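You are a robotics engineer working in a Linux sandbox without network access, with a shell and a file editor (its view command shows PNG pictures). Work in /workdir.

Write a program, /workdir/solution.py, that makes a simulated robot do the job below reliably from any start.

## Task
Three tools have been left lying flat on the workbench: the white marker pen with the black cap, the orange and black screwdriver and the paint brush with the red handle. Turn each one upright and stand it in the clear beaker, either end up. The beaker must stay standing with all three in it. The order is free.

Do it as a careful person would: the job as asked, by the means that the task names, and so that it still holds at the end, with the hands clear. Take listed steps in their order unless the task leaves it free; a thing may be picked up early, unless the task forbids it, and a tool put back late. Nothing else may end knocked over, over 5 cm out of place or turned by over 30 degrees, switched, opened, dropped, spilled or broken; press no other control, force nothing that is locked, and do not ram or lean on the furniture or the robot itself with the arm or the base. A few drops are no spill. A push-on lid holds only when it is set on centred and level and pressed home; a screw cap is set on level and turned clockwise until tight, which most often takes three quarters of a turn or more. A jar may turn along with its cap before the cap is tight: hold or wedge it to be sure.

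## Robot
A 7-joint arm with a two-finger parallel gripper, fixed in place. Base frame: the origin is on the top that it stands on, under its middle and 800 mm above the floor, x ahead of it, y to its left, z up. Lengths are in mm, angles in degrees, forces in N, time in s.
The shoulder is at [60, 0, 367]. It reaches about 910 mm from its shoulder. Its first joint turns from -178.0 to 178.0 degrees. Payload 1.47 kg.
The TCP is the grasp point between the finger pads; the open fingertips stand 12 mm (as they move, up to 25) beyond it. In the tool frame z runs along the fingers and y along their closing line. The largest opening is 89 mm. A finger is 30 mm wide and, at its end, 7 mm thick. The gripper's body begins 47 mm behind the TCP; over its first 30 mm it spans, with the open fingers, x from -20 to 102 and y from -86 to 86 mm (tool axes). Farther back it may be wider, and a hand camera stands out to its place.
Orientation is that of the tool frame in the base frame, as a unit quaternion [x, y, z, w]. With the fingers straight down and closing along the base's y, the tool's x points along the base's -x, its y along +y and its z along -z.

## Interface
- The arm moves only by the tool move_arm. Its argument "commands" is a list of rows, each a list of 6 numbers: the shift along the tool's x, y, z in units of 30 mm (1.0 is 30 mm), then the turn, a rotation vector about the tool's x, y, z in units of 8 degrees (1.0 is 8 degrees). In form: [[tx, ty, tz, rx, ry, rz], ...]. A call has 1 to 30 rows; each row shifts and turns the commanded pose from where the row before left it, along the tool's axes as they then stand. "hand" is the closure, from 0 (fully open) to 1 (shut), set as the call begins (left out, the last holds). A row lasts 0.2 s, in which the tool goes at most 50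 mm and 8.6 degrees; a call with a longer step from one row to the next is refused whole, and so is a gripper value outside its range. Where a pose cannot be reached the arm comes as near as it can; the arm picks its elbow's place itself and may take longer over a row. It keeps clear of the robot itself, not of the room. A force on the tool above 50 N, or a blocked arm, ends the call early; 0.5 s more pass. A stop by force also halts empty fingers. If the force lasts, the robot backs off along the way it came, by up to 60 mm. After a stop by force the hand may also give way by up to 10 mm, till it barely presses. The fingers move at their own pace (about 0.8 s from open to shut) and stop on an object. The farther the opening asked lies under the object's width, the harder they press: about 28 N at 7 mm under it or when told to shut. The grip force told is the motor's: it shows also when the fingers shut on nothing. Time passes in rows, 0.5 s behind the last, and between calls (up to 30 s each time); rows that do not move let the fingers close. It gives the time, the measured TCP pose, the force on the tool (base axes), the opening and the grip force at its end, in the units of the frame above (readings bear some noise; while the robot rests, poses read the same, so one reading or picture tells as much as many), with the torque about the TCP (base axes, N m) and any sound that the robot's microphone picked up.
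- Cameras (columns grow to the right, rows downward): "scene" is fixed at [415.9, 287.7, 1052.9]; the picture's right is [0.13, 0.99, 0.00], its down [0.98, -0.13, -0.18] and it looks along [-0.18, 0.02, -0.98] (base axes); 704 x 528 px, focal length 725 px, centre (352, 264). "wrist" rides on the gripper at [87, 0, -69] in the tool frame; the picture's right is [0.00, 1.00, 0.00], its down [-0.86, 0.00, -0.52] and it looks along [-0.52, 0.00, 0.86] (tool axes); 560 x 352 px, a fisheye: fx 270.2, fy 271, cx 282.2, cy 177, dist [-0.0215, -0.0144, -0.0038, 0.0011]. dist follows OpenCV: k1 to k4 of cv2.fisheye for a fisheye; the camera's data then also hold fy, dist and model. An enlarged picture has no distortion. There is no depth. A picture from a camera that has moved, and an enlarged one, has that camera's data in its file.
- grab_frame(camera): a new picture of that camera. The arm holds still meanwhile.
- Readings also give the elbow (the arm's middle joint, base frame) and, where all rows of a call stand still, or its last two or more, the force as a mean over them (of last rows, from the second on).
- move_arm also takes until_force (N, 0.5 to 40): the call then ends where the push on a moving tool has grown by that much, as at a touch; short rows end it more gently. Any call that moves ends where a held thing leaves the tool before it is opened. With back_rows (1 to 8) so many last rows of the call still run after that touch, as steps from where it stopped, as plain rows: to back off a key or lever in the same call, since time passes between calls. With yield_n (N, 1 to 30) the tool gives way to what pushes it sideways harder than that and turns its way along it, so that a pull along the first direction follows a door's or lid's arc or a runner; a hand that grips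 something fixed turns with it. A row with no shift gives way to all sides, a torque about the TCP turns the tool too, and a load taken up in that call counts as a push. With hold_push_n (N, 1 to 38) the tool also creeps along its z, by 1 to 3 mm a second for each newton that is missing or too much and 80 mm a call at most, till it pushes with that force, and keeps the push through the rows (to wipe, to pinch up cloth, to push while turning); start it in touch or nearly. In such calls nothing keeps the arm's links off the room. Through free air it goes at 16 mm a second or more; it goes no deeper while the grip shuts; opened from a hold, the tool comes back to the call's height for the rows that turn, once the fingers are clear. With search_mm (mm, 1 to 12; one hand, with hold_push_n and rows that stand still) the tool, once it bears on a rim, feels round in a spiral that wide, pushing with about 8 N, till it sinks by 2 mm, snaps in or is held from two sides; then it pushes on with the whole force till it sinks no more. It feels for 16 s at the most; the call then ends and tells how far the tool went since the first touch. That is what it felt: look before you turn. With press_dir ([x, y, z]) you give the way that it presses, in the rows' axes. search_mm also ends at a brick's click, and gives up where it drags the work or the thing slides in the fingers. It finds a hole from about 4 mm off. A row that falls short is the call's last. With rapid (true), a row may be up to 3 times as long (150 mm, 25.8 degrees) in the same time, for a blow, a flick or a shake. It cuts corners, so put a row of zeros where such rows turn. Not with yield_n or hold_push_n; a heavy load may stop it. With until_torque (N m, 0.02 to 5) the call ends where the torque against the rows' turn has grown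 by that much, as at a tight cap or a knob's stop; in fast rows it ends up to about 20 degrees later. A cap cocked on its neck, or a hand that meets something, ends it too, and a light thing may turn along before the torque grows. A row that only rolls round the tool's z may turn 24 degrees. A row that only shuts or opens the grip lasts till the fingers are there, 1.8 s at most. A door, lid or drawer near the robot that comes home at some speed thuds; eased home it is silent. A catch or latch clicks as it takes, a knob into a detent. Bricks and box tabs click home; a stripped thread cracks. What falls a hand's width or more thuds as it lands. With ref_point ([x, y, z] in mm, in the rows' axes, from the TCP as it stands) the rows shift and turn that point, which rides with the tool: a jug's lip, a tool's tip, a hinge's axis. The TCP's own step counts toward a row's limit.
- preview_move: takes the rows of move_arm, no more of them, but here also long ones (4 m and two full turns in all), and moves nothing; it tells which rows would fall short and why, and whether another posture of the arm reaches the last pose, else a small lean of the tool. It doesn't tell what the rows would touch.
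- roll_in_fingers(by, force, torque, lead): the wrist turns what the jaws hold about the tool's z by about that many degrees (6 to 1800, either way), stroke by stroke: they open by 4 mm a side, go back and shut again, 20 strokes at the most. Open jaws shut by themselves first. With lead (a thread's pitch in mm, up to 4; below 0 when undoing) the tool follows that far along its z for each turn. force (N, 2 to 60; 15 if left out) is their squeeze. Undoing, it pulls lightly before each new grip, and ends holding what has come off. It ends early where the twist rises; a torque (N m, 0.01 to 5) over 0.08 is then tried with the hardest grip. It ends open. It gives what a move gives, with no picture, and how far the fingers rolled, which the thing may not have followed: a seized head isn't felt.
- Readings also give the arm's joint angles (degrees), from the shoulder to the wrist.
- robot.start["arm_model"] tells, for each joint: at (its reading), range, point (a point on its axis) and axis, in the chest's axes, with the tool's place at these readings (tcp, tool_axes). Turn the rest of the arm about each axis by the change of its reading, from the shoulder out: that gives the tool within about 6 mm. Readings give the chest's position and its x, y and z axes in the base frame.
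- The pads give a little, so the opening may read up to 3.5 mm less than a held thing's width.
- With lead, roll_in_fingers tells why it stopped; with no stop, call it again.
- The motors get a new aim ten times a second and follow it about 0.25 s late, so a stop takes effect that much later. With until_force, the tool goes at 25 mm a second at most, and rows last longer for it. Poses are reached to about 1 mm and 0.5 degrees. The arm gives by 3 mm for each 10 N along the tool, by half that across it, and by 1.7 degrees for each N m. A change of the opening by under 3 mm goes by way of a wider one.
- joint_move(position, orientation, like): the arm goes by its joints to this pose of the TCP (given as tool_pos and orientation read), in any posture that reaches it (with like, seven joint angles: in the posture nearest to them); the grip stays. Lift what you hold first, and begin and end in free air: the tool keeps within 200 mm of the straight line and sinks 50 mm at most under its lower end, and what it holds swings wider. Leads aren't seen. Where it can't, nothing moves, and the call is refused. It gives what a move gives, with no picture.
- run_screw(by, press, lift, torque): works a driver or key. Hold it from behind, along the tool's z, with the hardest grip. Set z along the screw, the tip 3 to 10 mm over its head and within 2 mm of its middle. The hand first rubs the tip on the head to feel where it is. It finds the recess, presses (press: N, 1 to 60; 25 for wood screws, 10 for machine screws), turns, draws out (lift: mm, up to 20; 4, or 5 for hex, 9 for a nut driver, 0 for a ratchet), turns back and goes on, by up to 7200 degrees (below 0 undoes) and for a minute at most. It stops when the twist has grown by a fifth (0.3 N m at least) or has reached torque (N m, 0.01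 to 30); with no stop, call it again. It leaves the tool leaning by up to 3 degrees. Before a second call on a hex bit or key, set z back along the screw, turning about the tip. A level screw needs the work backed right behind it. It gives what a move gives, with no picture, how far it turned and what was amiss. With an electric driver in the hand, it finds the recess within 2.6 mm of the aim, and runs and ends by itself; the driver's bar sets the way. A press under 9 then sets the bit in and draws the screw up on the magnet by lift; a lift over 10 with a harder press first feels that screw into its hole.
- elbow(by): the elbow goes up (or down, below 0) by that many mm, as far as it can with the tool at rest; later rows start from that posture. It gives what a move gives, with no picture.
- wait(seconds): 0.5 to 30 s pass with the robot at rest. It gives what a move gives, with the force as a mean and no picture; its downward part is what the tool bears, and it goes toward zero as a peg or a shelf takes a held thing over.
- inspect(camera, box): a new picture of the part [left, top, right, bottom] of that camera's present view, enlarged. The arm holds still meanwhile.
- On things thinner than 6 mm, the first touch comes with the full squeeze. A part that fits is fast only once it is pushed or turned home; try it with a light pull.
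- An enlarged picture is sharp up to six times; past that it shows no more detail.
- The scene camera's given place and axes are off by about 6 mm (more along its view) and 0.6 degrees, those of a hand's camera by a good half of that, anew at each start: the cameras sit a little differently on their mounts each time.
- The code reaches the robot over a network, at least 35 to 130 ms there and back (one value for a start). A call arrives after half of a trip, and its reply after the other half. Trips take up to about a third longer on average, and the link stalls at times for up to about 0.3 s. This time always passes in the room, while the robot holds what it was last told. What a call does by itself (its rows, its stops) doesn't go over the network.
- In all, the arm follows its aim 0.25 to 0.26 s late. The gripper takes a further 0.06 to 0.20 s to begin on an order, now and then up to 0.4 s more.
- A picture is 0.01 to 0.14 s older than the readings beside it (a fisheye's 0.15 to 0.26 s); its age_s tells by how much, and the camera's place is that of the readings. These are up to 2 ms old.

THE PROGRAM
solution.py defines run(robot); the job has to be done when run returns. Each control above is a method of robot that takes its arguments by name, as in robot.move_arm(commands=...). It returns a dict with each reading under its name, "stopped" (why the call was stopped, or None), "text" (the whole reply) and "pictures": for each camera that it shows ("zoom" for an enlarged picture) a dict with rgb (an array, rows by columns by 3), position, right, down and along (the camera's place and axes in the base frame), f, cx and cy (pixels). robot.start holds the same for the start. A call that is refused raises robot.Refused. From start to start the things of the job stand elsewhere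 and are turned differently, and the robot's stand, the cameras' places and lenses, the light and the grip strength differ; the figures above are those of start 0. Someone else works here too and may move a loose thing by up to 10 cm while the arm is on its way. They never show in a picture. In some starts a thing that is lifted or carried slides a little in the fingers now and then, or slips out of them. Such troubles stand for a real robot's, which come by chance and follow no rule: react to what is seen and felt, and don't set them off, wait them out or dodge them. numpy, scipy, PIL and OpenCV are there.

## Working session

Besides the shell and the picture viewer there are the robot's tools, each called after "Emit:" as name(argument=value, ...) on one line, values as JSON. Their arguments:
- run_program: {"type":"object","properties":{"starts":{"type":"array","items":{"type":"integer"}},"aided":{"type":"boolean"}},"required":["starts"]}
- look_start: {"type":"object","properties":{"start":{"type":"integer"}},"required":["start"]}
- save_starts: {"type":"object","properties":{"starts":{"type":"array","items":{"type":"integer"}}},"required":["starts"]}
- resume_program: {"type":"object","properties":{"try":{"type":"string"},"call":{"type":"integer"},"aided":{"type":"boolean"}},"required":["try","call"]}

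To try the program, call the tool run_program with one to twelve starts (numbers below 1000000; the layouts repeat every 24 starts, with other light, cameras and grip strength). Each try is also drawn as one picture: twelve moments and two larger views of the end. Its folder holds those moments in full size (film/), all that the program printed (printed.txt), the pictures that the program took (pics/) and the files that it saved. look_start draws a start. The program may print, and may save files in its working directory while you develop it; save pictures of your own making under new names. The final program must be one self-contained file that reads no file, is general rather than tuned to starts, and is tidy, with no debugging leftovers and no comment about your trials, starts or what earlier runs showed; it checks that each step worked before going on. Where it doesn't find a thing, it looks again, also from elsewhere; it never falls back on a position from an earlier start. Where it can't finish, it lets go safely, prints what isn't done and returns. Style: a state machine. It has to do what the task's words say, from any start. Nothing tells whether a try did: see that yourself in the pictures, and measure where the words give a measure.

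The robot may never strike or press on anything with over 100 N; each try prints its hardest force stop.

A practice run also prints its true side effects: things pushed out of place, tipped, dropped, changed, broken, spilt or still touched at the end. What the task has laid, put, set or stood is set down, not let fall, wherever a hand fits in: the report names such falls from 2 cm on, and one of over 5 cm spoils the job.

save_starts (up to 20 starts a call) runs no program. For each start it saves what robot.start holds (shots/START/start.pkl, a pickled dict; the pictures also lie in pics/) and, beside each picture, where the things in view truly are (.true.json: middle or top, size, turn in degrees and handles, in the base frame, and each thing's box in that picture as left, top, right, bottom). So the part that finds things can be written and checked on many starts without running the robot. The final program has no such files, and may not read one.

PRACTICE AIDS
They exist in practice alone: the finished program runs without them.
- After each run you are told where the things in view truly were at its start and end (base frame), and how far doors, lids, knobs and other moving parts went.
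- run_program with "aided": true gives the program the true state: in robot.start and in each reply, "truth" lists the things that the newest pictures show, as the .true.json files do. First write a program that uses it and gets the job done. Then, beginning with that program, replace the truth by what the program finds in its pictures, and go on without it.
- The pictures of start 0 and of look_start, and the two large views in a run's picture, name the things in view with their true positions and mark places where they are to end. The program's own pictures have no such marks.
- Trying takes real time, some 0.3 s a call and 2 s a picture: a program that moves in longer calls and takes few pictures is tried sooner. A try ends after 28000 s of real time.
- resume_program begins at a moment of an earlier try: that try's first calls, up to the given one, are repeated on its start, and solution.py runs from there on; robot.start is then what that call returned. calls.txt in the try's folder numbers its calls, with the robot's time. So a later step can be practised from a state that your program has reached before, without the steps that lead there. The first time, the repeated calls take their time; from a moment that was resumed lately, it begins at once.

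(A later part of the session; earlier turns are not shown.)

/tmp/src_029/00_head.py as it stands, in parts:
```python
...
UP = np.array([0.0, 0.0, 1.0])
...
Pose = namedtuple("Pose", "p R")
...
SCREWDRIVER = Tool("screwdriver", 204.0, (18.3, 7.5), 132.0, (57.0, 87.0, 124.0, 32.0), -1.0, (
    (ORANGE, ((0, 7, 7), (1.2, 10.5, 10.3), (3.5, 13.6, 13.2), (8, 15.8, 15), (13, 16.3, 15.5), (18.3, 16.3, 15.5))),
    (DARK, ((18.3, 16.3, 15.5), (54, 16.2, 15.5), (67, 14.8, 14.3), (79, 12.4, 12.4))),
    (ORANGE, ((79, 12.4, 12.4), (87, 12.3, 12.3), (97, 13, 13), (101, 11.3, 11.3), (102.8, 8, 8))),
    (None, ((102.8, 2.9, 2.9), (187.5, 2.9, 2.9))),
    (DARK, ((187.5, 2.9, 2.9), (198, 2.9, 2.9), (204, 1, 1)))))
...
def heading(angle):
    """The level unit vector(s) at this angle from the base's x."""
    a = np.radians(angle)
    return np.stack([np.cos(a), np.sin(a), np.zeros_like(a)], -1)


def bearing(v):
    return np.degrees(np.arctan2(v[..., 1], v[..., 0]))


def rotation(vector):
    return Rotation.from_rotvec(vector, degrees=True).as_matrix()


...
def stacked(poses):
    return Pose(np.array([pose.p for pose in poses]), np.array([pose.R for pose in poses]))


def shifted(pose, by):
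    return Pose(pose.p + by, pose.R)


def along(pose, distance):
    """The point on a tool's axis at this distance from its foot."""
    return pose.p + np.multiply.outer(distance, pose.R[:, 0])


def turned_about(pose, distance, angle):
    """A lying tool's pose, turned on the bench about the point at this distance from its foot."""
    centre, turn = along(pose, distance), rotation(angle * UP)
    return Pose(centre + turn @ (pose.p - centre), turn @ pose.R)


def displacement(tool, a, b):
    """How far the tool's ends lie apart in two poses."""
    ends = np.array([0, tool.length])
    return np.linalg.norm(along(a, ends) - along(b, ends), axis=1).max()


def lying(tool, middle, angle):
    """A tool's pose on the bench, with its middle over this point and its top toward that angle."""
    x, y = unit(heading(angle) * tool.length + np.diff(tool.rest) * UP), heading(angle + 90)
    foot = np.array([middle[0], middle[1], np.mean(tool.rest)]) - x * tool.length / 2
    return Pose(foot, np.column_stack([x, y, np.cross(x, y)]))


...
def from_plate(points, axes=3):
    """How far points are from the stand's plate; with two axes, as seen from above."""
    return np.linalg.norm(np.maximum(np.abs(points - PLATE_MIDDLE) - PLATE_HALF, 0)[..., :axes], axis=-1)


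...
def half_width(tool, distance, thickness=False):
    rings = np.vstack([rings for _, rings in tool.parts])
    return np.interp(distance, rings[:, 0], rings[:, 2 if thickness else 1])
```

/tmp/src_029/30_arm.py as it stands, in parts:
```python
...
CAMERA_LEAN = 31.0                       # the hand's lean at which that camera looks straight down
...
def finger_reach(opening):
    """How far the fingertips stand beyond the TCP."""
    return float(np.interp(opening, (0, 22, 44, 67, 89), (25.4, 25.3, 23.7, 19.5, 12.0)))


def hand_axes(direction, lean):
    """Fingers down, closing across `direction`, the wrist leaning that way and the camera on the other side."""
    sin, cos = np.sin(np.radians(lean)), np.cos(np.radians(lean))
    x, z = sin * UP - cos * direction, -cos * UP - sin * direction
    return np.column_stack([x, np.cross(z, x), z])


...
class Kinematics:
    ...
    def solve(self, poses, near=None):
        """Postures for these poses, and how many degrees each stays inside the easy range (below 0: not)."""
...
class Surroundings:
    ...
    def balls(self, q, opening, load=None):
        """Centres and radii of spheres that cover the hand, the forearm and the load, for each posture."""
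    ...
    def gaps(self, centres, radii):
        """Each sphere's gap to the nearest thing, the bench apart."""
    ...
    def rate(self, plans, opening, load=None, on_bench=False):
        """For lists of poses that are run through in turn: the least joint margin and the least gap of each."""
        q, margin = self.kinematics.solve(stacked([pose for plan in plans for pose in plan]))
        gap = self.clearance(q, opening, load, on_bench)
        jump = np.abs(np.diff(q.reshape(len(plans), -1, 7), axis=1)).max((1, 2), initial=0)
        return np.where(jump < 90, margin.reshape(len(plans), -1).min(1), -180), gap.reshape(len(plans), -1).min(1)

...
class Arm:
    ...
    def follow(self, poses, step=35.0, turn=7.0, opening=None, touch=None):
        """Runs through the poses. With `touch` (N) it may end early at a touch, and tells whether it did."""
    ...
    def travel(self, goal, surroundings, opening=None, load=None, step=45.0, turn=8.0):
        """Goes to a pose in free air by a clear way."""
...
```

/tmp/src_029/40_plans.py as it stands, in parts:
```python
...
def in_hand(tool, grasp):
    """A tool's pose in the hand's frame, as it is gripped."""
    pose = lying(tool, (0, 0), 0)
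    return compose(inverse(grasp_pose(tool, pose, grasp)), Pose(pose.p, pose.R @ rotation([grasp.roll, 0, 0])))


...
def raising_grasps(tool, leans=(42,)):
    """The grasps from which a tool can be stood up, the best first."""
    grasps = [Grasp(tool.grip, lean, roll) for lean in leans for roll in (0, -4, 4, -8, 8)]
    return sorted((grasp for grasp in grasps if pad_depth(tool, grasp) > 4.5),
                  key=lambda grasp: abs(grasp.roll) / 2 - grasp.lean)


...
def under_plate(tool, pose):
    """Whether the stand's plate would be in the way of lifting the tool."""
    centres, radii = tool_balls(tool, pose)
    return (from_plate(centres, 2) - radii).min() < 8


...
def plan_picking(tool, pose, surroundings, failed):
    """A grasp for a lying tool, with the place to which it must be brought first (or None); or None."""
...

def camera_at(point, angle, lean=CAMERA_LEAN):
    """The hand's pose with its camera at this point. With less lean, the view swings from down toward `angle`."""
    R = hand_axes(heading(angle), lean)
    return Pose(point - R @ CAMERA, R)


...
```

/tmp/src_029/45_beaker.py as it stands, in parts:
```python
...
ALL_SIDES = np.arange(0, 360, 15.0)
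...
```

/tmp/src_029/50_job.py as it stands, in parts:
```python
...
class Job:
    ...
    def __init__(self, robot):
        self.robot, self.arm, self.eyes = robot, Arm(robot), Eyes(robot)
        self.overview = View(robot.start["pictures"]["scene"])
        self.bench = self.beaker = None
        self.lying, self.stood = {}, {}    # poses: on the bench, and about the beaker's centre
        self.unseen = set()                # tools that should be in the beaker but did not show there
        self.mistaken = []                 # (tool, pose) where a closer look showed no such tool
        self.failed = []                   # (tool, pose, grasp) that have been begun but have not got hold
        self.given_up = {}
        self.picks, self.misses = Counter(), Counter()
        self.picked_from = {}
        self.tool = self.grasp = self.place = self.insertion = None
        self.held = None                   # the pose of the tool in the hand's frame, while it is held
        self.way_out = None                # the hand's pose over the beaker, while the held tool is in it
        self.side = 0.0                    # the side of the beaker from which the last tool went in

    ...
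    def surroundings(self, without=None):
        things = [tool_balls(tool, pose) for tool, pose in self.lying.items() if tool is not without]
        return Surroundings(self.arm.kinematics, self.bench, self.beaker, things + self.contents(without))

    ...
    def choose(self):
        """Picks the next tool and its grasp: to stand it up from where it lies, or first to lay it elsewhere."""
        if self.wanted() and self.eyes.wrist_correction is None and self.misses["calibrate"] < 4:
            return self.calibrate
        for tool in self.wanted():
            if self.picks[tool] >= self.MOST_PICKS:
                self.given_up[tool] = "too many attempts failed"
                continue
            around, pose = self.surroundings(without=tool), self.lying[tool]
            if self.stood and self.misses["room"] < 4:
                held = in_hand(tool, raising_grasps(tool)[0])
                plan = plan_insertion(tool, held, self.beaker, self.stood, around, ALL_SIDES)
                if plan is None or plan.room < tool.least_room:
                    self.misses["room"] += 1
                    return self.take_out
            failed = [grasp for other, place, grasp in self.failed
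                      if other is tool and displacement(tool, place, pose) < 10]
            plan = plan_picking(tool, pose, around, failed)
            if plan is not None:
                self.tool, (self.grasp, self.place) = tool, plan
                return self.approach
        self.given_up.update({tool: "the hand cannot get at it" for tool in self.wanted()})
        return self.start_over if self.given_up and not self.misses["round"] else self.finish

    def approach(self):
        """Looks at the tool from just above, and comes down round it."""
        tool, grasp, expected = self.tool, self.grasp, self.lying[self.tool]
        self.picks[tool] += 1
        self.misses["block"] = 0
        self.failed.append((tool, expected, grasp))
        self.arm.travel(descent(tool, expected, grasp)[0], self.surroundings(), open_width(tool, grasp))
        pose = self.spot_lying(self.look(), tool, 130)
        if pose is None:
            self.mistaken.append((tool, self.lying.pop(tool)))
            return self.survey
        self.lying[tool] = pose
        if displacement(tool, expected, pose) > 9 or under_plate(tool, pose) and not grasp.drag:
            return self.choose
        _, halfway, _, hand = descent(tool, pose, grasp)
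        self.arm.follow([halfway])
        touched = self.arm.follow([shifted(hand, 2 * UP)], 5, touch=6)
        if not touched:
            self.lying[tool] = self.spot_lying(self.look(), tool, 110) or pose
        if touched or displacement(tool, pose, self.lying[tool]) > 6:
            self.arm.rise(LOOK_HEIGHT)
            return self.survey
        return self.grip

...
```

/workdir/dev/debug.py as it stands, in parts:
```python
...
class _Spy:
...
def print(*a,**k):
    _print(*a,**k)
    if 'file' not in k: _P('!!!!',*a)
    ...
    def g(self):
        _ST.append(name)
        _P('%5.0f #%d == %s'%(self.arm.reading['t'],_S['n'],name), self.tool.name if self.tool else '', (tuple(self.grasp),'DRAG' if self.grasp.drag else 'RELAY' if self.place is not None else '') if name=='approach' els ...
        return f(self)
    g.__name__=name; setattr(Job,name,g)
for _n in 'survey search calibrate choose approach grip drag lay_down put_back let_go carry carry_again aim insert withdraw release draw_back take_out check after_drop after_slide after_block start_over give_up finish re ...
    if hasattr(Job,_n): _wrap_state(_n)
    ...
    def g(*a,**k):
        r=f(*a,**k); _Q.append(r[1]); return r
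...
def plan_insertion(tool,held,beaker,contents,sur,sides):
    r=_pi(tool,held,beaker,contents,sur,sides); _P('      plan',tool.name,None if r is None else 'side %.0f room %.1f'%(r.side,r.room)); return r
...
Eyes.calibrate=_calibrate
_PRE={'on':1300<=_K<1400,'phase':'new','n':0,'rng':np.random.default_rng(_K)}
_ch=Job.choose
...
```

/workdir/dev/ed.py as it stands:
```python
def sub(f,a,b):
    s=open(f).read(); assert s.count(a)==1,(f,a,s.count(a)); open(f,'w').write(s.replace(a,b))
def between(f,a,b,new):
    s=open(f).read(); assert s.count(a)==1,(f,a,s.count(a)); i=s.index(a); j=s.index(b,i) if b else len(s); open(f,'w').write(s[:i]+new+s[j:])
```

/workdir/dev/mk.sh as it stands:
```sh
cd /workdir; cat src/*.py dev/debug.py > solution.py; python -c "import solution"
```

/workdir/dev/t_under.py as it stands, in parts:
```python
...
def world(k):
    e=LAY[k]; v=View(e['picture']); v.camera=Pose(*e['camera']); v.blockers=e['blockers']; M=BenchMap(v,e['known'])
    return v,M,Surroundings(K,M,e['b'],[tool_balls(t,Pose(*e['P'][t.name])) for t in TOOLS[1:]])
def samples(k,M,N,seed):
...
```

```bash
cd /workdir; cat > dev/t_rake.py <<'EOF'
exec(open('/workdir/dev/t_under.py').read().split("if __name__")[0])
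v,M,S=world(8); tool=SCREWDRIVER
for pose in (lying(tool,(129,6),-88),lying(tool,(132,45),-92),lying(tool,(140,30),-100),lying(tool,(150,30),-90)):
  res=[];plans=[]
  for at,side,lean,roll in product((194,180,160),(60,75,90,105,120),(50,56,62,68,74),(-30,-22,-14,14,22,30)):
        out=heading(bearing(pose.R[:,0])+side); R=hand_axes(out,lean)@rotation(roll*UP)
        corner=along(pose,at)*[1,1,0]-13*out+2*UP
        hand=Pose(corner-R@[-15,7*np.sign(-roll),finger_reach(0)],R)
        plans.append([shifted(hand,70*out+60*UP),shifted(hand,30*out+16*UP),shifted(hand,10*out+14*UP),hand,shifted(hand,25*out),shifted(hand,50*out)]); res.append((at,side,lean,roll))
  q,m=K.solve(stacked(sum(plans,[]))); c,r=S.balls(q,0); g=S.gaps(c,r).reshape(len(plans),6,-1); m=m.reshape(-1,6).min(1)
  sc=np.where(m>0,g.min((1,2)),-99)
  print(along(pose,184))
  for i in np.argsort(-sc)[:6]: print(res[i],'margin',m[i].round(),'gap',g[i].min(1).round(),'ball',g[i].argmin(1),'q',q[6*i+3].round())
EOF
python dev/t_rake.py; grep -h "short" runs/02[5-9]*/trace.txt | sort | uniq -c | sort -rn | head
```

```text
[131.86 -75.84   8.56]
(180, 75, 56, -14) margin 2.0 gap [35. 25. 11. 11. 16. 14.] ball [21 13 12  0  0 17] q [-28.  35.   0. 150. -16.  51. 168.]
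(194, 75, 62, 14) margin 2.0 gap [42. 29. 13. 10. 23. 18.] ball [21 21 18 18  7  6] q [ -25.   41.    0.  144.  -12.   58. -165.]
(180, 120, 74, -22) margin 7.0 gap [29. 19.  9.  8. 12. 14.] ball [ 5  7 11 11 25 25] q [  7.  51.   0. 140. -27.  65. 163.]
(180, 75, 62, -14) margin 3.0 gap [35. 24. 16.  9. 22.  8.] ball [16 17 12  0  4 17] q [-27.  40.   0. 144. -14.  57. 167.]
(180, 120, 74, -30) margin 15.0 gap [27. 18.  9.  8. 10. 13.] ball [ 5  7 11 25 25 25] q [  6.  51.   0. 139. -27.  65. 155.]
(194, 90, 56, -14) margin 1.0 gap [39. 27. 11.  8. 22.  9.] ball [14 13 12 11  0  6] q [-22.  35.   0. 151. -26.  51. 169.]
[129.14 -36.84   8.56]
(194, 120, 74, -30) margin 16.0 gap [32. 24. 10.  7. 12. 14.] ball [ 5  7 11 11 25 25] q [  9.  51.   0. 139. -20.  65. 154.]
(194, 120, 74, -22) margin 9.0 gap [34. 24. 10.  6. 14. 16.] ball [ 5 15 11 11 25 25] q [  9.  51.   0. 139. -20.  65. 161.]
(194, 120, 74, -14) margin 1.0 gap [36. 23. 11.  5. 15. 18.] ball [ 5 15 11 11 25 25] q [  9.  50.   0. 139. -20.  65. 169.]
(194, 120, 68, -30) margin 16.0 gap [42. 21.  3.  2. 21. 24.] ball [ 5 11 11 11 11  6] q [  7.  46.   0. 144. -22.  59. 154.]
(180, 120, 74, -30) margin 17.0 gap [43. 20.  7.  2. 14. 19.] ball [ 5 15 15 15 25 25] q [ 12.  51.   0. 138. -17.  65. 153.]
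(194, 120, 68, -22) margin 8.0 gap [40. 20.  3.  1. 21. 25.] ball [14 11 11 11 15  6] q [  8.  45.   0. 145. -22.  59. 162.]
[125.78 -50.64   8.56]
(194, 90, 62, -14) margin 2.0 gap [31. 24. 11.  5. 13.  9.] ball [21 13 12 14  7  6] q [-23.  40.   0. 147. -14.  56. 168.]
(194, 90, 62, -22) margin 10.0 gap [31. 24. 10.  4. 13. 10.] ball [14  7 12  0  7  6] q [-24.  40.   0. 146. -15.  56. 160.]
(194, 90, 56, -14) margin 2.0 gap [28. 20.  5.  3. 14. 26.] ball [21 12 12 14  0  6] q [-25.  35.   0. 152. -16.  49. 168.]
(194, 90, 56, -22) margin 10.0 gap [29. 19.  5.  2. 10. 26.] ball [14 12 12 11  0  6] q [-25.  35.   0. 152. -17.  49. 160.]
(194, 75, 56, -30) margin 19.0 gap [21. 15.  3.  1.  1.  9.] ball [21 12 12 11  0  4] q [-35.  36.   0. 151. -11.  50. 151.]
(194, 75, 56, -22) margin 11.0 gap [20. 16.  3.  0.  7. 10.] ball [21 12 12 14  0  4] q [-35.  35.   0. 151. -10.  50. 159.]
[150.   -51.89   8.56]
(180, 120, 68, -14) margin 1.0 gap [36. 27. 23. 21. 24. 26.] ball [17  6 11 11  6  6] q [  9.  45.   0. 142. -22.  61. 169.]
(180, 120, 68, -22) margin 9.0 gap [34. 25. 22. 20. 22. 24.] ball [17  6 11 11  6  6] q [  9.  46.   0. 142. -23.  61. 161.]
(180, 120, 68, -30) margin 17.0 gap [32. 23. 23. 19. 21. 23.] ball [17  6 11 11  6  6] q [  8.  46.   0. 141. -23.  61. 153.]
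(160, 120, 68, -30) margin 18.0 gap [42. 39. 23. 18. 35. 41.] ball [17 15 11 15 15  5] q [ 12.  46.   0. 141. -19.  62. 152.]
(160, 120, 68, -22) margin 10.0 gap [44. 38. 22. 17. 34. 42.] ball [17 14 11 15 15  5] q [ 13.  46.   0. 141. -18.  62. 160.]
(160, 120, 74, -14) margin 2.0 gap [42. 37. 23. 17. 23. 32.] ball [17 14 15 15 25 25] q [ 14.  51.   0. 135. -17.  68. 168.]
      2       [short] row 1 (row 1: the arm would meet the robot's body; short by 4.0 mm and 1.0 degrees)
      1       [short] row 1 (row 1: the arm would meet the robot's body; short by 3.0 mm and 1.0 degrees)
```

```bash
cd /workdir; cat dev/ed.py; python - <<'EOF'
exec(open('dev/ed.py').read())
sub('src/40_plans.py','''def camera_at(point, angle, lean=CAMERA_LEAN):''','''def plan_raking(tool, pose, surroundings):
    """Strokes of the shut fingers that pull a tool's top end out from under the plate, the best first.

    A stroke's poses are: outside, near the tool, over it, down behind it, halfway out and out.
    """
    strokes, merits = [], []
    for at, side, sense, lean, roll, pull in product(tool.length - np.array([14, 28]), (60, 75, 90, 105, 120), (1, -1),
                                                     (56, 62, 68), (-22, -15, 15, 22), (55, 85)):
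        out, hooked = heading(bearing(pose.R[:, 0]) + sense * side), along(pose, at)
        R = hand_axes(out, lean) @ rotation(roll * UP)
        corner = np.r_[-np.sign(R[2, :2]) * [15, 7], finger_reach(0)]    # the lowest one of the fingertips
        hand = Pose(hooked * [1, 1, 0] - (half_width(tool, at) + 10) * out + 2 * UP - R @ corner, R)
        over = hooked[2] + half_width(tool, at, thickness=True) + 3
        way = ((pull + 15, 70), (35, over + 3), (5, over), (0, 0), (pull / 2, 0), (pull, 0))
        strokes.append([shifted(hand, by * out + height * UP) for by, height in way])
        merits.append((from_plate(hooked + pull * out, 2) - from_plate(hooked, 2)) / 12 - abs(side - 90) / 15)
    margin, gap = surroundings.rate(strokes, 0, on_bench=True)
    scores = np.where((margin > 0) & (gap > 0), np.minimum(gap, 14) + np.minimum(margin, 6) / 3 + merits, -np.inf)
    return [strokes[i] for i in np.argsort(-scores) if np.isfinite(scores[i])]


def camera_at(point, angle, lean=CAMERA_LEAN):''')
EOF
cat > dev/t_rake.py <<'EOF'
exec(open('/workdir/dev/t_under.py').read().split("if __name__")[0])
v,M,S=world(8); tool=SCREWDRIVER
poses=[lying(tool,(129,6),-88),lying(tool,(132,45),-92),lying(tool,(140,30),-100),lying(tool,(150,30),-90)]+[p for p in samples(8,M,60,3) if under_plate(tool,p)]
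for pose in poses:
    print(along(pose,102)[:2].round(),bearing(pose.R[:,0]).round(),end=': ')
    for n in range(4):
        plan=plan_picking(tool,pose,S,[])
        if plan: print('pick',tuple(plan[0])); break
        t=time.time(); st=plan_raking(tool,pose,S)
        if not st: print('NONE'); break
        s=st[0]; (m,),(g,)=S.rate([s],0,on_bench=True); pull=s[5].p-s[3].p
        print('rake(%d) m %.0f g %.0f pull %.0f@%.0f %.1fs'%(len(st),m,g,np.linalg.norm(pull),bearing(pull),time.time()-t),end=' -> ')
        pose=turned_about(pose,40,np.degrees((pull@pose.R[:,1]-8*np.sign(pull@pose.R[:,1]))/145))
EOF
python dev/t_rake.py
```

```text
def sub(f,a,b):
    s=open(f).read(); assert s.count(a)==1,(f,a,s.count(a)); open(f,'w').write(s.replace(a,b))
def between(f,a,b,new):
    s=open(f).read(); assert s.count(a)==1,(f,a,s.count(a)); i=s.index(a); j=s.index(b,i) if b else len(s); open(f,'w').write(s[:i]+new+s[j:])
[129.   6.] -88.0: rake(42) m 11 g 7 pull 85@-13 0.4s -> pick (159.0, 38, -14, False, 0, True)
[132.  45.] -92.0: NONE
[140.  30.] -100.0: NONE
[150.  30.] -90.0: rake(71) m 2 g 18 pull 85@30 0.4s -> pick (124.0, 50, -21, False, 0, True)
[148.  17.] -79.0: rake(105) m 11 g 15 pull 85@-19 0.4s -> pick (124.0, 38, -14, False, 0, True)
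[136.  70.] -86.0: NONE
[150.  61.] -85.0: rake(116) m 11 g 12 pull 85@20 0.4s -> pick (124.0, 38, -14, False, 0, True)
[131.  45.] -94.0: NONE
[160. 106.] -83.0: rake(142) m 11 g 17 pull 85@7 0.5s -> pick (124.0, 38, -14, False, 0, True)
[154.  76.] -95.0: NONE
[160.  19.] -86.0: rake(74) m 8 g 15 pull 85@34 0.4s -> pick (124.0, 38, -14, False, 0, True)
[161.  88.] -77.0: rake(144) m 12 g 21 pull 85@13 0.4s -> pick (124.0, 38, -14, False, 0, True)
[140.   2.] -90.0: rake(54) m 2 g 13 pull 85@30 0.4s -> pick (159.0, 38, -14, False, 0, True)
[176.  24.] -79.0: pick (124.0, 38, -21, False, 0, True)
[173.  60.] -82.0: pick (124.0, 50, -21, False, 0, True)
[160.  66.] -92.0: rake(113) m 11 g 11 pull 85@28 0.4s -> pick (124.0, 38, -14, False, 0, True)
[132.  25.] -93.0: rake(5) m 11 g 2 pull 55@-18 0.4s -> rake(102) m 9 g 15 pull 85@30 0.4s -> pick (124.0, 38, -14, False, 0, True)
[129.  39.] -84.0: rake(12) m 9 g 2 pull 85@21 0.4s -> pick (159.0, 38, -14, False, 0, True)
[148.  17.] -94.0: rake(68) m 2 g 12 pull 85@26 0.4s -> pick (124.0, 50, -21, False, 0, True)
[159.   9.] -78.0: rake(86) m 11 g 14 pull 85@-18 0.4s -> pick (124.0, 38, -14, False, 0, True)
[149.  -3.] -86.0: rake(66) m 9 g 12 pull 85@-11 0.6s -> pick (124.0, 38, -14, False, 0, True)
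[132.  22.] -84.0: rake(35) m 11 g 10 pull 55@-9 0.7s -> pick (159.0, 38, -14, False, 0, True)
[148. -15.] -88.0: rake(37) m 0 g 14 pull 55@32 0.4s -> pick (124.0, 38, -21, False, 0, True)
[150.  83.] -85.0: rake(104) m 11 g 9 pull 85@35 0.4s -> pick (124.0, 38, -14, False, 0, True)
```

```bash
cd /workdir; cat > dev/t_rake2.py <<'EOF'
exec(open('/workdir/dev/t_under.py').read().split("if __name__")[0])
v,M,S=world(8); tool=SCREWDRIVER
for pose in (lying(tool,(154,76),-95),lying(tool,(132,45),-92),lying(tool,(140,30),-100),lying(tool,(136,70),-86),lying(tool,(131,45),-94)):
  res=[];plans=[]
  for at,side,lean,roll,pull in product((196,190,176,155,130),(45,60,75,90,105,120,135),(50,56,62,68,74),(-22,-15,15,22),(35,55)):
        out, hooked = heading(bearing(pose.R[:, 0]) + side), along(pose, at)
        R = hand_axes(out, lean) @ rotation(roll * UP)
        corner = np.r_[-np.sign(R[2, :2]) * [15, 7], finger_reach(0)]
        hand = Pose(hooked * [1, 1, 0] - (half_width(tool, at) + 10) * out + 2 * UP - R @ corner, R)
        over = hooked[2] + half_width(tool, at, thickness=True) + 3
        way = ((pull + 15, 70), (35, over + 3), (5, over), (0, 0), (pull / 2, 0), (pull, 0))
        plans.append([shifted(hand, by * out + height * UP) for by, height in way]); res.append((at,side,lean,roll,pull))
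  q,m=K.solve(stacked(sum(plans,[]))); c,r=S.balls(q,0); g=S.gaps(c,r).reshape(len(plans),6,-1); m=m.reshape(-1,6).min(1)
  sc=np.where(m>0,g.min((1,2)),-99)
  print(along(pose,184))
  for i in np.argsort(-sc)[:6]: print(res[i],'margin',m[i].round(),'gap',g[i].min(1).round(),'ball',g[i].argmin(1),'q',q[6*i+3].round())
EOF
python dev/t_rake2.py
```

```text
[146.86  -5.57   8.56]
(130, 105, 74, -15, 35) margin 4.0 gap [44. 38. 20. 15. 26. 28.] ball [14 14 21 21 25 25] q [ 16.  51.   0. 131.   6.  72. 165.]
(130, 105, 74, -15, 55) margin 4.0 gap [58. 38. 20. 15. 27. 32.] ball [17 14 21 21 25 25] q [ 16.  51.   0. 131.   6.  72. 165.]
(130, 120, 74, -15, 55) margin 5.0 gap [58. 35. 20. 15. 42. 62.] ball [14 14 14 14 14 14] q [ 26.  51.   0. 131.   1.  72. 165.]
(130, 120, 74, -15, 35) margin 5.0 gap [40. 35. 20. 15. 32. 50.] ball [14 14 14 14 14 14] q [ 26.  51.   0. 131.   1.  72. 165.]
(130, 105, 74, 22, 55) margin 12.0 gap [57. 38. 20. 15. 26. 30.] ball [ 5 21 21 21 25 25] q [  15.   51.    0.  132.    6.   72. -158.]
(130, 105, 74, 22, 35) margin 12.0 gap [44. 38. 20. 15. 25. 26.] ball [14 21 21 21 25 25] q [  15.   51.    0.  132.    6.   72. -158.]
[129.14 -36.84   8.56]
(196, 120, 74, 15, 35) margin 4.0 gap [17. 18.  2.  0.  8. 18.] ball [14 14 14 14 14 14] q [  10.   50.    0.  140.  -19.   64. -162.]
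(196, 120, 74, 15, 55) margin 3.0 gap [34. 18.  2.  0. 14. 23.] ball [14 14 14 14 14 25] q [  10.   50.    0.  140.  -19.   64. -162.]
(196, 120, 74, 22, 35) margin 11.0 gap [16. 16. -0. -2.  6. 16.] ball [14 14 14 14 14 14] q [  11.   50.    0.  140.  -18.   64. -155.]
(196, 120, 74, 22, 55) margin 10.0 gap [33. 16. -0. -2. 11. 24.] ball [14 14 14 14 14 25] q [  11.   50.    0.  140.  -18.   64. -155.]
(196, 120, 74, -22, 35) margin 9.0 gap [17. 17. -3. -3.  6. 17.] ball [14 15 11 15 15 15] q [ 11.  50.   0. 141. -18.  64. 161.]
(196, 120, 74, -22, 55) margin 9.0 gap [35. 17. -3. -3. 12. 25.] ball [14 15 11 15 15 25] q [ 11.  50.   0. 141. -18.  64. 161.]
[125.78 -50.64   8.56]
(196, 90, 62, -22, 55) margin 10.0 gap [31. 21.  2. -2. 10.  3.] ball [14  6 14 14  7  6] q [-21.  39.   0. 148. -12.  55. 160.]
(196, 90, 62, -22, 35) margin 10.0 gap [11. 21.  2. -2. 12.  8.] ball [14  6 14 14 14  7] q [-21.  39.   0. 148. -12.  55. 160.]
(196, 75, 68, -15, 35) margin 4.0 gap [10. 10.  2. -3. -0. -2.] ball [21  5 14 14  5  5] q [-30.  45.   0. 140.  -6.  63. 166.]
(196, 90, 62, 15, 55) margin 3.0 gap [30. 22. -3. -2. 12.  5.] ball [21 20 18 14  7  6] q [ -22.   39.    0.  147.  -13.   56. -163.]
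(196, 90, 62, 15, 35) margin 3.0 gap [10. 22. -3. -2. 12. 10.] ball [21 20 18 14 14  7] q [ -22.   39.    0.  147.  -13.   56. -163.]
(176, 135, 74, 15, 55) margin 4.0 gap [29. 12. -2. -4.  8. 26.] ball [14 14 14 14 14 14] q [  17.   50.    0.  142.  -19.   63. -161.]
[141.71 -11.69   8.56]
(130, 45, 74, -15, 35) margin 4.0 gap [21. 19.  7.  4. 12.  2.] ball [21  8 21 18 21  8] q [-21.  50.   0. 141.  21.  64. 161.]
(196, 135, 74, 15, 35) margin 4.0 gap [21. 19.  4.  2.  9. 19.] ball [14 14 14 14 14 14] q [  31.   50.    0.  140.  -19.   64. -161.]
(196, 135, 74, 15, 55) margin 3.0 gap [34. 19.  4.  2. 15. 33.] ball [14 14 14 14 14 14] q [  31.   50.    0.  140.  -19.   64. -161.]
(130, 45, 74, -22, 35) margin 11.0 gap [19. 18.  4.  1.  9.  2.] ball [21 21 21  0 21  8] q [-22.  50.   0. 141.  21.  64. 154.]
(130, 90, 74, 22, 55) margin 11.0 gap [33. 13.  5.  1. 10. 13.] ball [ 5  7 21 21  7  6] q [  11.   50.    0.  135.    7.   69. -159.]
(130, 90, 74, 22, 35) margin 11.0 gap [31. 13.  5.  1.  9. 11.] ball [21  7 21 21  7  7] q [  11.   50.    0.  135.    7.   69. -159.]
[125.29 -36.69   8.56]
(196, 120, 74, 15, 35) margin 4.0 gap [13. 15. -1. -3.  4. 15.] ball [14 14 14 14 14 14] q [   9.   50.    0.  141.  -18.   64. -162.]
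(196, 120, 74, 15, 55) margin 4.0 gap [31. 15. -1. -3. 10. 21.] ball [14 14 14 14 14 25] q [   9.   50.    0.  141.  -18.   64. -162.]
(196, 120, 68, 15, 55) margin 3.0 gap [29. 13. -2. -6.  9. 26.] ball [14 14 14  0 14  6] q [   8.   44.    0.  146.  -20.   58. -161.]
(196, 120, 68, 15, 35) margin 4.0 gap [11. 13. -2. -6.  3. 13.] ball [14 14 14  0 14 14] q [   8.   44.    0.  146.  -20.   58. -161.]
(196, 120, 74, 22, 55) margin 11.0 gap [30. 13. -4. -6.  8. 21.] ball [14 14 14 14 14 25] q [   9.   50.    0.  141.  -18.   64. -155.]
(196, 120, 74, 22, 35) margin 11.0 gap [12. 13. -4. -6.  2. 13.] ball [14 14 14 14 14 14] q [   9.   50.    0.  141.  -18.   64. -155.]
```

```bash
cd /workdir; python - <<'EOF'
exec(open('dev/ed.py').read())
between('src/40_plans.py','def plan_raking(','def camera_at(','''def plan_raking(tool, pose, surroundings):
    """Strokes of the shut fingers that pull a tool's top end out from under the plate, the best first.

    A stroke's poses are: outside, near the tool, over it, down behind it, halfway out and out.
    """
    strokes, merits = [], []
    for back, side, lean, roll, pull in product((10, 26, 74), range(0, 360, 15), (56, 62, 68, 74), (-22, -15, 15, 22),
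                                                (55, 85)):
        at, out = tool.length - back, heading(bearing(pose.R[:, 0]) + side)
        hooked, squareness = along(pose, at), abs(out @ pose.R[:, 1])
        freed = from_plate(hooked + pull * out, 2) - from_plate(hooked, 2)
        if squareness < 0.7 or freed < 15:
            continue
        R = hand_axes(out, lean) @ rotation(roll * UP)
        corner = np.r_[-np.sign(R[2, :2]) * [15, 7], finger_reach(0)]    # the lowest one of the fingertips
        hand = Pose(hooked * [1, 1, 0] - (half_width(tool, at) + 10) * out + 2 * UP - R @ corner, R)
        over = hooked[2] + half_width(tool, at, thickness=True) + 3
        way = ((pull + 15, 70), (35, over + 3), (5, over), (0, 0), (pull / 2, 0), (pull, 0))
        strokes.append([shifted(hand, by * out + height * UP) for by, height in way])
        merits.append(freed / 12 + 12 * squareness)
    if not strokes:
        return []
    margin, gap = surroundings.rate(strokes, 0, on_bench=True)
    scores = np.where((margin > 0) & (gap > -4), np.minimum(gap, 14) + np.minimum(margin, 6) / 3 + merits, -np.inf)
    return [strokes[i] for i in np.argsort(-scores) if np.isfinite(scores[i])]


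''')
between('src/50_job.py','''            around, pose = self.surroundings(without=tool), self.lying[tool]
            if self.stood and''','''        self.given_up.update({tool: "the hand cannot''','''            around, pose = self.surroundings(without=tool), self.lying[tool]
            failed = [grasp for other, place, grasp in self.failed
                      if other is tool and displacement(tool, place, pose) < 10]
            plan = plan_picking(tool, pose, around, failed)
            if under_plate(tool, pose) and (plan is None or len(failed) > 2) and self.misses["rake"] < 5:
                strokes = plan_raking(tool, pose, around)[self.misses["rake"]:]
                if strokes:
                    self.tool, self.stroke = tool, strokes[0]
                    return self.rake
            if plan is None:
                continue
            if self.stood and self.misses["room"] < 4:
                held = in_hand(tool, raising_grasps(tool)[0])
                entry = plan_insertion(tool, held, self.beaker, self.stood, around, ALL_SIDES)
                if entry is None or entry.room < tool.least_room:
                    self.misses["room"] += 1
                    return self.take_out
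            self.tool, (self.grasp, self.place) = tool, plan
            return self.approach
''')
sub('src/50_job.py','''    def approach(self):
''','''    def rake(self):
        """Reaches under the plate with the shut fingers and pulls the tool's end out to where it can be gripped."""
        outside, near, over, down, _, out = self.stroke
        self.misses["rake"] += 1
        self.arm.travel(outside, self.surroundings(), 0)
        self.arm.follow([near], 12)
        if not self.arm.follow([over], 4, touch=6):
            self.arm.follow([down], 2, touch=3)
        self.arm.follow([shifted(self.arm.pose, out.p - down.p)], 4, touch=15)
        self.arm.follow([outside], 8)
        return self.survey

    def approach(self):
''')
sub('src/50_job.py','self.tool = self.grasp = self.place = self.insertion = None','self.tool = self.grasp = self.place = self.stroke = self.insertion = None')
sub('dev/debug.py',"'survey search calibrate choose approach","'survey search calibrate choose rake approach")
sub('dev/debug.py',"_PRE={'on':1300<=_K<1400,","_PRE={'on':1305<=_K<1400,")
EOF
python dev/t_rake.py; sed -n 20,30p runs/030_start1304/calls.txt; sh dev/mk.sh
```

```text
[129.   6.] -88.0: rake(75) m 11 g 8 pull 85@-13 0.7s -> pick (159.0, 38, -14, False, 0, True)
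[132.  45.] -92.0: rake(8) m 3 g -1 pull 85@28 0.6s -> pick (124.0, 38, -21, False, 0, True)
[140.  30.] -100.0: rake(6) m 3 g -4 pull 85@-10 0.7s -> pick (124.0, 38, -21, False, 0, True)
[150.  30.] -90.0: rake(224) m 11 g 13 pull 85@-15 0.6s -> pick (124.0, 38, -14, False, 0, True)
[148.  17.] -79.0: rake(274) m 11 g 15 pull 85@-19 0.6s -> pick (124.0, 38, -14, False, 0, True)
[136.  70.] -86.0: rake(87) m 11 g 1 pull 85@4 0.6s -> pick (124.0, 50, -21, False, 0, True)
[150.  61.] -85.0: rake(363) m 11 g 12 pull 85@20 0.6s -> pick (124.0, 38, -14, False, 0, True)
[131.  45.] -94.0: rake(2) m 3 g -4 pull 85@26 0.6s -> pick (124.0, 38, -21, False, 0, True)
[160. 106.] -83.0: rake(447) m 9 g 25 pull 85@7 0.6s -> pick (124.0, 38, -14, False, 0, True)
[154.  76.] -95.0: rake(181) m 11 g 14 pull 85@10 0.7s -> pick (124.0, 38, -14, False, 0, True)
[160.  19.] -86.0: rake(281) m 12 g 15 pull 85@19 0.6s -> pick (124.0, 38, -14, False, 0, True)
[161.  88.] -77.0: rake(447) m 11 g 16 pull 85@13 0.6s -> pick (124.0, 38, -14, False, 0, True)
[140.   2.] -90.0: rake(133) m 2 g 13 pull 85@30 0.6s -> pick (159.0, 38, -14, False, 0, True)
[176.  24.] -79.0: pick (124.0, 38, -21, False, 0, True)
[173.  60.] -82.0: pick (124.0, 50, -21, False, 0, True)
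[160.  66.] -92.0: rake(321) m 12 g 15 pull 85@13 0.6s -> pick (124.0, 38, -14, False, 0, True)
[132.  25.] -93.0: rake(39) m 2 g 6 pull 85@27 0.6s -> pick (124.0, 50, -21, False, 0, True)
[129.  39.] -84.0: rake(68) m 2 g 8 pull 85@36 0.6s -> pick (159.0, 38, -14, False, 0, True)
[148.  17.] -94.0: rake(159) m 2 g 11 pull 85@26 0.6s -> pick (124.0, 50, -21, False, 0, True)
[159.   9.] -78.0: rake(276) m 11 g 15 pull 85@27 0.7s -> pick (124.0, 38, -14, False, 0, True)
[149.  -3.] -86.0: rake(234) m 9 g 13 pull 85@-11 0.7s -> pick (124.0, 38, -14, False, 0, True)
[132.  22.] -84.0: rake(96) m 11 g 12 pull 55@-9 0.7s -> pick (159.0, 38, -14, False, 0, True)
[148. -15.] -88.0: rake(156) m 2 g 14 pull 85@32 0.8s -> pick (124.0, 38, -21, False, 0, True)
[150.  83.] -85.0: rake(371) m 10 g 16 pull 85@5 0.6s -> pick (124.0, 38, -14, False, 0, True)
20 67.7 s move_arm
21 71.1 s move_arm
22 72.1 s wait
23 72.2 s inspect
24 74.2 s move_arm
25 78.2 s move_arm
26 78.2 s grab_frame
27 83.3 s move_arm
28 84.4 s wait
29 84.4 s inspect
30 85.4 s move_arm
```

Emit:
resume_program(try="030_start1304", call=26, aided=true)

```text
start 1304: the program ran to its end; ended at 433 s after 199 calls; force stops 0; side effects: none; picture: runs/031_start1304/film.png
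truly, at the start (base frame, mm): marker pen middle [540.0, -59.0, 8.0], turned -180.0 degrees; lab beaker middle [405.0, -40.0, 48.0], turned 36.0 degrees; cross screwdriver middle [230.0, 40.0, 15.0], turned -86.0 degrees; grease brush middle [633.0, -35.0, 8.0], turned 83.0 degrees; marker cap middle [541.0, -112.0, 8.0], turned -180.0 degrees; housing lid middle [450.0, -200.0, 56.0], turned -177.0 degrees
truly, at the end (base frame, mm): marker pen middle [385.0, -44.0, 79.0], turned 101.0 degrees; lab beaker middle [405.0, -40.0, 48.0], turned 36.0 degrees; cross screwdriver middle [402.0, -30.0, 105.0], turned -63.0 degrees; grease brush middle [409.0, -59.0, 114.0], turned -136.0 degrees; marker cap middle [393.0, -53.0, 27.0], turned 101.0 degrees
truly, parts that move: clip jaw turns from 0 (shut) to 20 (open) degrees: -0 at the start, -0 to -0 on the way, -0 at the end; clip jaw turns from 0 (shut) to 20 (open) degrees: -0 at the start, -0 to -0 on the way, -0 at the end; clip jaw turns from 0 (shut) to 20 (open) degrees: -0 at the start, -0 to -0 on the way, -0 at the end; clip jaw turns from 0 (shut) to 20 (open) degrees: -0 at the start, -0 to -0 on the way, -0 at the end; parts scale tare button slides from 0 (shut) to 2 (open) mm: -0 at the start, -0 to -0 on the way, -0 at the end
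{'survey': 10, 'choose': 9, 'calibrate': 1, 'rake': 2, 'approach': 5, 'grip': 5, 'drag': 1, 'let_go': 2, 'lay_down': 1, 'carry': 3, 'aim': 3, 'insert': 3, 'release': 3, 'draw_back': 3, 'check': 3, 'finish': 1, 'report': 1} 199 calls
```

```bash
cd /workdir; cut -c1-200 runs/031_start1304/trace.txt | sed -n '17,62p'
```

```text
      beaker [401.8 -28.8] q 0.68/6 last 0.68 err [-4.8 10. ]
  114 #18 == survey  
      beaker [405.5 -38.2] q 0.68/6 last 0.68 err [-1.1  0.6]
      lying screwdriver (array([125.5, 107.9]), -87) q 0.82/1 last 0.82 err [ 3.3 -0.8 -2.7] tilt -3.0 (true 22)
      lying marker pen (array([ 539.5, -133.2]), 91) q 0.71/1 last 0.71 err [-1.7  1.3  0.3] tilt 0.0 (true 0)
      lying paint brush (array([ 618.2, -145.7]), 84) q 0.99/1 last 0.99 err [-2.1  2.6  0.5] tilt 0.0 (true 0)
  114 #20 == choose  
  114 #20 == rake screwdriver 
      [stop] #24 move_arm stopped in row 5: the force on the tool changed by as much a F [0.1, 0.0, 0.5] z 32.5 w 0.0
  134 #26 == survey screwdriver 
      beaker [405.5 -38.2] q 0.68/6 last 0.68 err [-1.1  0.7]
      lying screwdriver (array([125.5, 107.9]), -87) q 0.79/1 last 0.79 err [ 3.3 -0.8 -2.7] tilt -3.0 (true 22)
      lying marker pen (array([ 539.5, -133.2]), 91) q 0.70/1 last 0.70 err [-1.7  1.3  0.3] tilt 0.0 (true 0)
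      lying paint brush (array([ 618.1, -145.7]), 84) q 0.99/1 last 0.99 err [-2.1  2.6  0.5] tilt 0.0 (true 0)
  140 #28 == choose screwdriver 
  140 #28 == rake screwdriver 
      [stop] #33 move_arm stopped in row 9: the force on the tool changed by as much a F [0.4, -0.5, 0.5] z 28.9 w 0.0
  161 #35 == survey screwdriver 
      beaker [405.5 -38.2] q 0.68/6 last 0.68 err [-1.1  0.7]
      lying screwdriver (array([83.8, 93.8]), -59) q 0.73/6 last 0.73 err [ 3.2  0.7 -2. ] tilt -3.0 (true 22)
      lying marker pen (array([ 539.5, -133.2]), 91) q 0.71/1 last 0.71 err [-1.7  1.3  0.3] tilt 0.0 (true 0)
      lying paint brush (array([ 618.2, -145.7]), 84) q 0.99/1 last 0.99 err [-2.1  2.6  0.5] tilt 0.0 (true 0)
  168 #38 == choose screwdriver 
  168 #38 == approach screwdriver ((159.0, 50, -14, False, 0, True), 'DRAG')
      lying screwdriver (array([83.9, 91.7]), -59) q 0.74/1 last 0.74 err [ 2.9 -1.6 -2.1] tilt -3.0 (true 22)
      lying screwdriver (array([82.5, 93.2]), -59) q 0.75/1 last 0.75 err [ 1.9  0.2 -1.9] tilt -3.0 (true 22)
  186 #46 == grip screwdriver 
  190 #50 == drag screwdriver 
  195 #51 == let_go screwdriver 
  199 #54 == survey screwdriver 
      beaker [405.4 -38.1] q 0.68/6 last 0.68 err [-1.2  0.7]
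      lying screwdriver (array([213.4,  62.8]), -59) q 0.87/1 last 0.87 err [ 1.1 -0.2 -1.9] tilt -3.0 (true 0)
      lying marker pen (array([ 539.1, -133.2]), 91) q 0.64/1 last 0.64 err [-1.9  1.3  0.3] tilt 0.0 (true 0)
      lying paint brush (array([ 618.2, -145.7]), 84) q 0.99/1 last 0.99 err [-2.1  2.6  0.5] tilt 0.0 (true 0)
  204 #56 == choose screwdriver 
  204 #56 == approach screwdriver ((57.0, 38, -14, False, 0, False), 'RELAY')
      lying screwdriver (array([213.3,  63.3]), -59) q 0.80/1 last 0.80 err [ 0.3 -0.  -1.9] tilt -3.0 (true 0)
      lying screwdriver (array([212.6,  64. ]), -59) q 0.85/1 last 0.85 err [-0.3  0.8 -1.9] tilt -3.0 (true 0)
  217 #63 == grip screwdriver 
  223 #69 == lay_down screwdriver 
      route: top 183 inland 83 turn 92.0
      [stop] #73 move_arm stopped in row 5: the force on the tool changed by as much a F [-0.3, -0.7, 0.0] z 38.1 w 31.9
  233 #73 == let_go screwdriver 
  237 #76 == survey screwdriver 
      beaker [405.5 -38.2] q 0.68/6 last 0.68 err [-1.1  0.7]
      lying screwdriver (array([775.,  70.]), -119) q 0.86/1 last 0.86 err [-4.9  0.4 -2.4] tilt -3.0 (true 0)
```

View /workdir/runs/031_start1304/film.png

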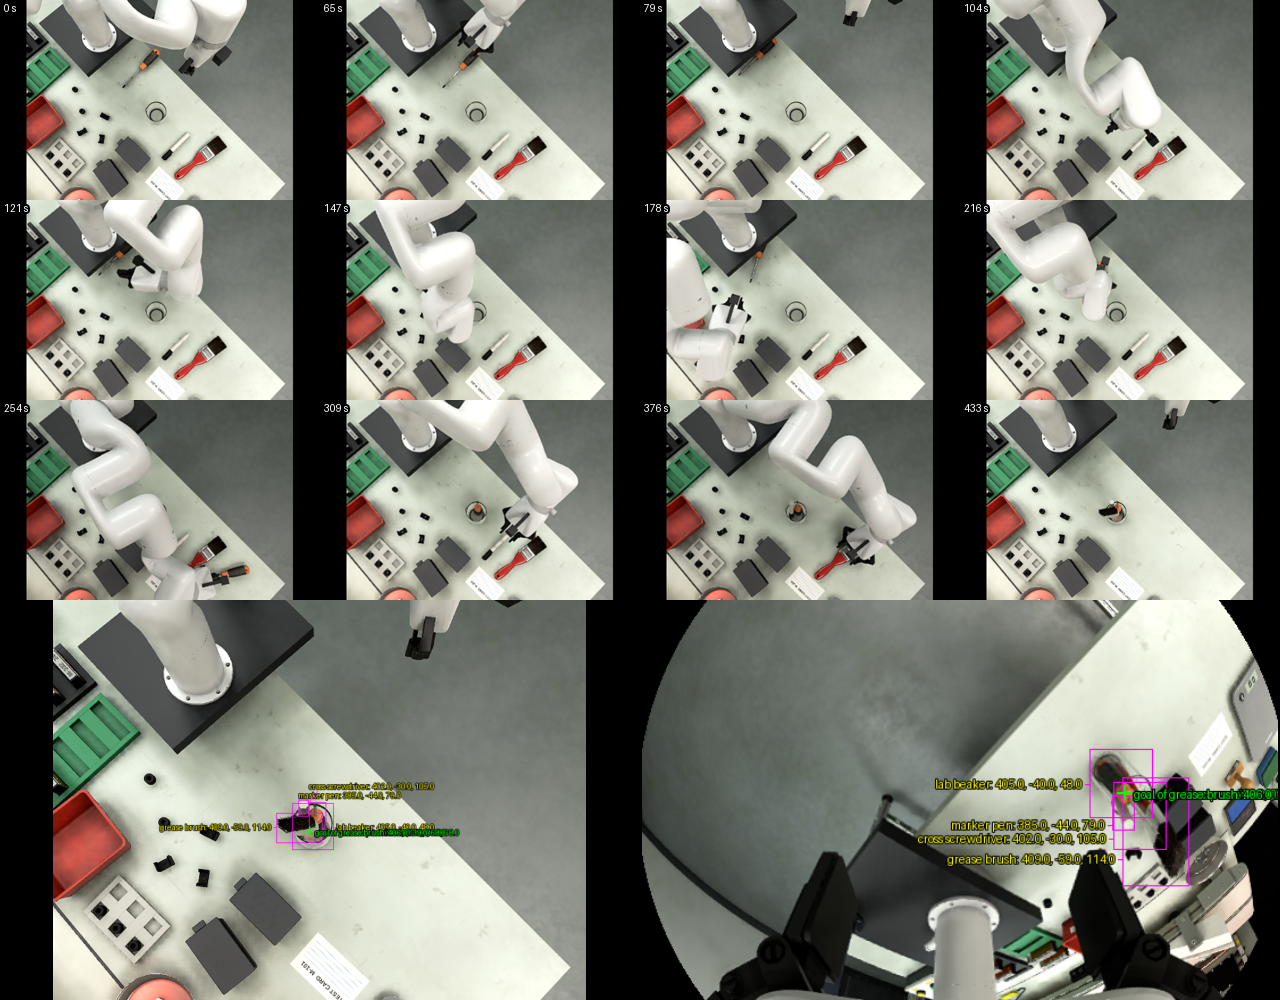

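```bash
cd /workdir; ls runs/031_start1304 runs/031_start1304/film; sed -n '44,64p' runs/031_start1304/calls.txt; cat > dev/t_rake3.py <<'EOF'
exec(open('/workdir/dev/t_under.py').read().split("if __name__")[0])
v,M,S=world(8); tool=SCREWDRIVER
pose=lying(tool,np.array([125.5,107.9,0])+101.86*heading(-87),-87.)
true=lying(tool,np.array([128,5,0]),-89.)
print('tip est',along(pose,194),'true',along(true,194))
for s in plan_raking(tool,pose,S)[:4]:
    h=s[3]; R=h.R; corner=np.r_[-np.sign(R[2, :2]) * [15, 7], finger_reach(0)]
    print('tcp',h.p,'corner',h.p+R@corner,'lean',np.degrees(np.arccos(-R[2,2])).round(),'roll',np.degrees(np.arcsin(R[2,1])).round(),'pull',s[5].p-h.p,'over',s[2].p-h.p)
EOF
python dev/t_rake3.py
```

```text
runs/031_start1304:
calls.txt
film
film.png
log.pkl
pics
printed.txt
solution.py
trace.txt

runs/031_start1304/film:
00_0s.png
01_65s.png
02_79s.png
03_104s.png
04_121s.png
05_147s.png
06_178s.png
07_216s.png
08_254s.png
09_309s.png
10_376s.png
11_433s.png
44 113.6 s grab_frame
45 114.5 s move_arm
46 114.5 s grab_frame
47 121.3 s move_arm
48 123.2 s move_arm
49 125.4 s move_arm
50 127.0 s move_arm
51 132.0 s move_arm
52 134.1 s move_arm
53 139.7 s move_arm
54 139.7 s grab_frame
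55 147.2 s move_arm
56 148.5 s joint_move
57 150.3 s move_arm
58 152.4 s move_arm
59 155.0 s move_arm
60 158.4 s move_arm
61 160.8 s move_arm
62 167.0 s move_arm
63 168.4 s joint_move
64 168.4 s grab_frame
tip est [135.64 -85.57   8.04] true [129.6  -86.86   8.04]
tcp [143.1  -84.16  24.67] corner [124.82 -92.59   2.  ] lean 74.0 roll -14.0 pull [71.29 46.29  0.  ] over [ 4.19  2.72 13.94]
tcp [136.71 -69.13  28.52] corner [122.18 -66.93   2.  ] lean 62.0 roll 19.0 pull [ 53.8  -11.44   0.  ] over [ 4.89 -1.04 14.78]
tcp [136.71 -69.13  28.52] corner [122.18 -66.93   2.  ] lean 62.0 roll 19.0 pull [ 83.14 -17.67   0.  ] over [ 4.89 -1.04 14.78]
tcp [143.1  -84.16  24.67] corner [124.82 -92.59   2.  ] lean 74.0 roll -14.0 pull [46.13 29.96  0.  ] over [ 4.19  2.72 13.94]
```

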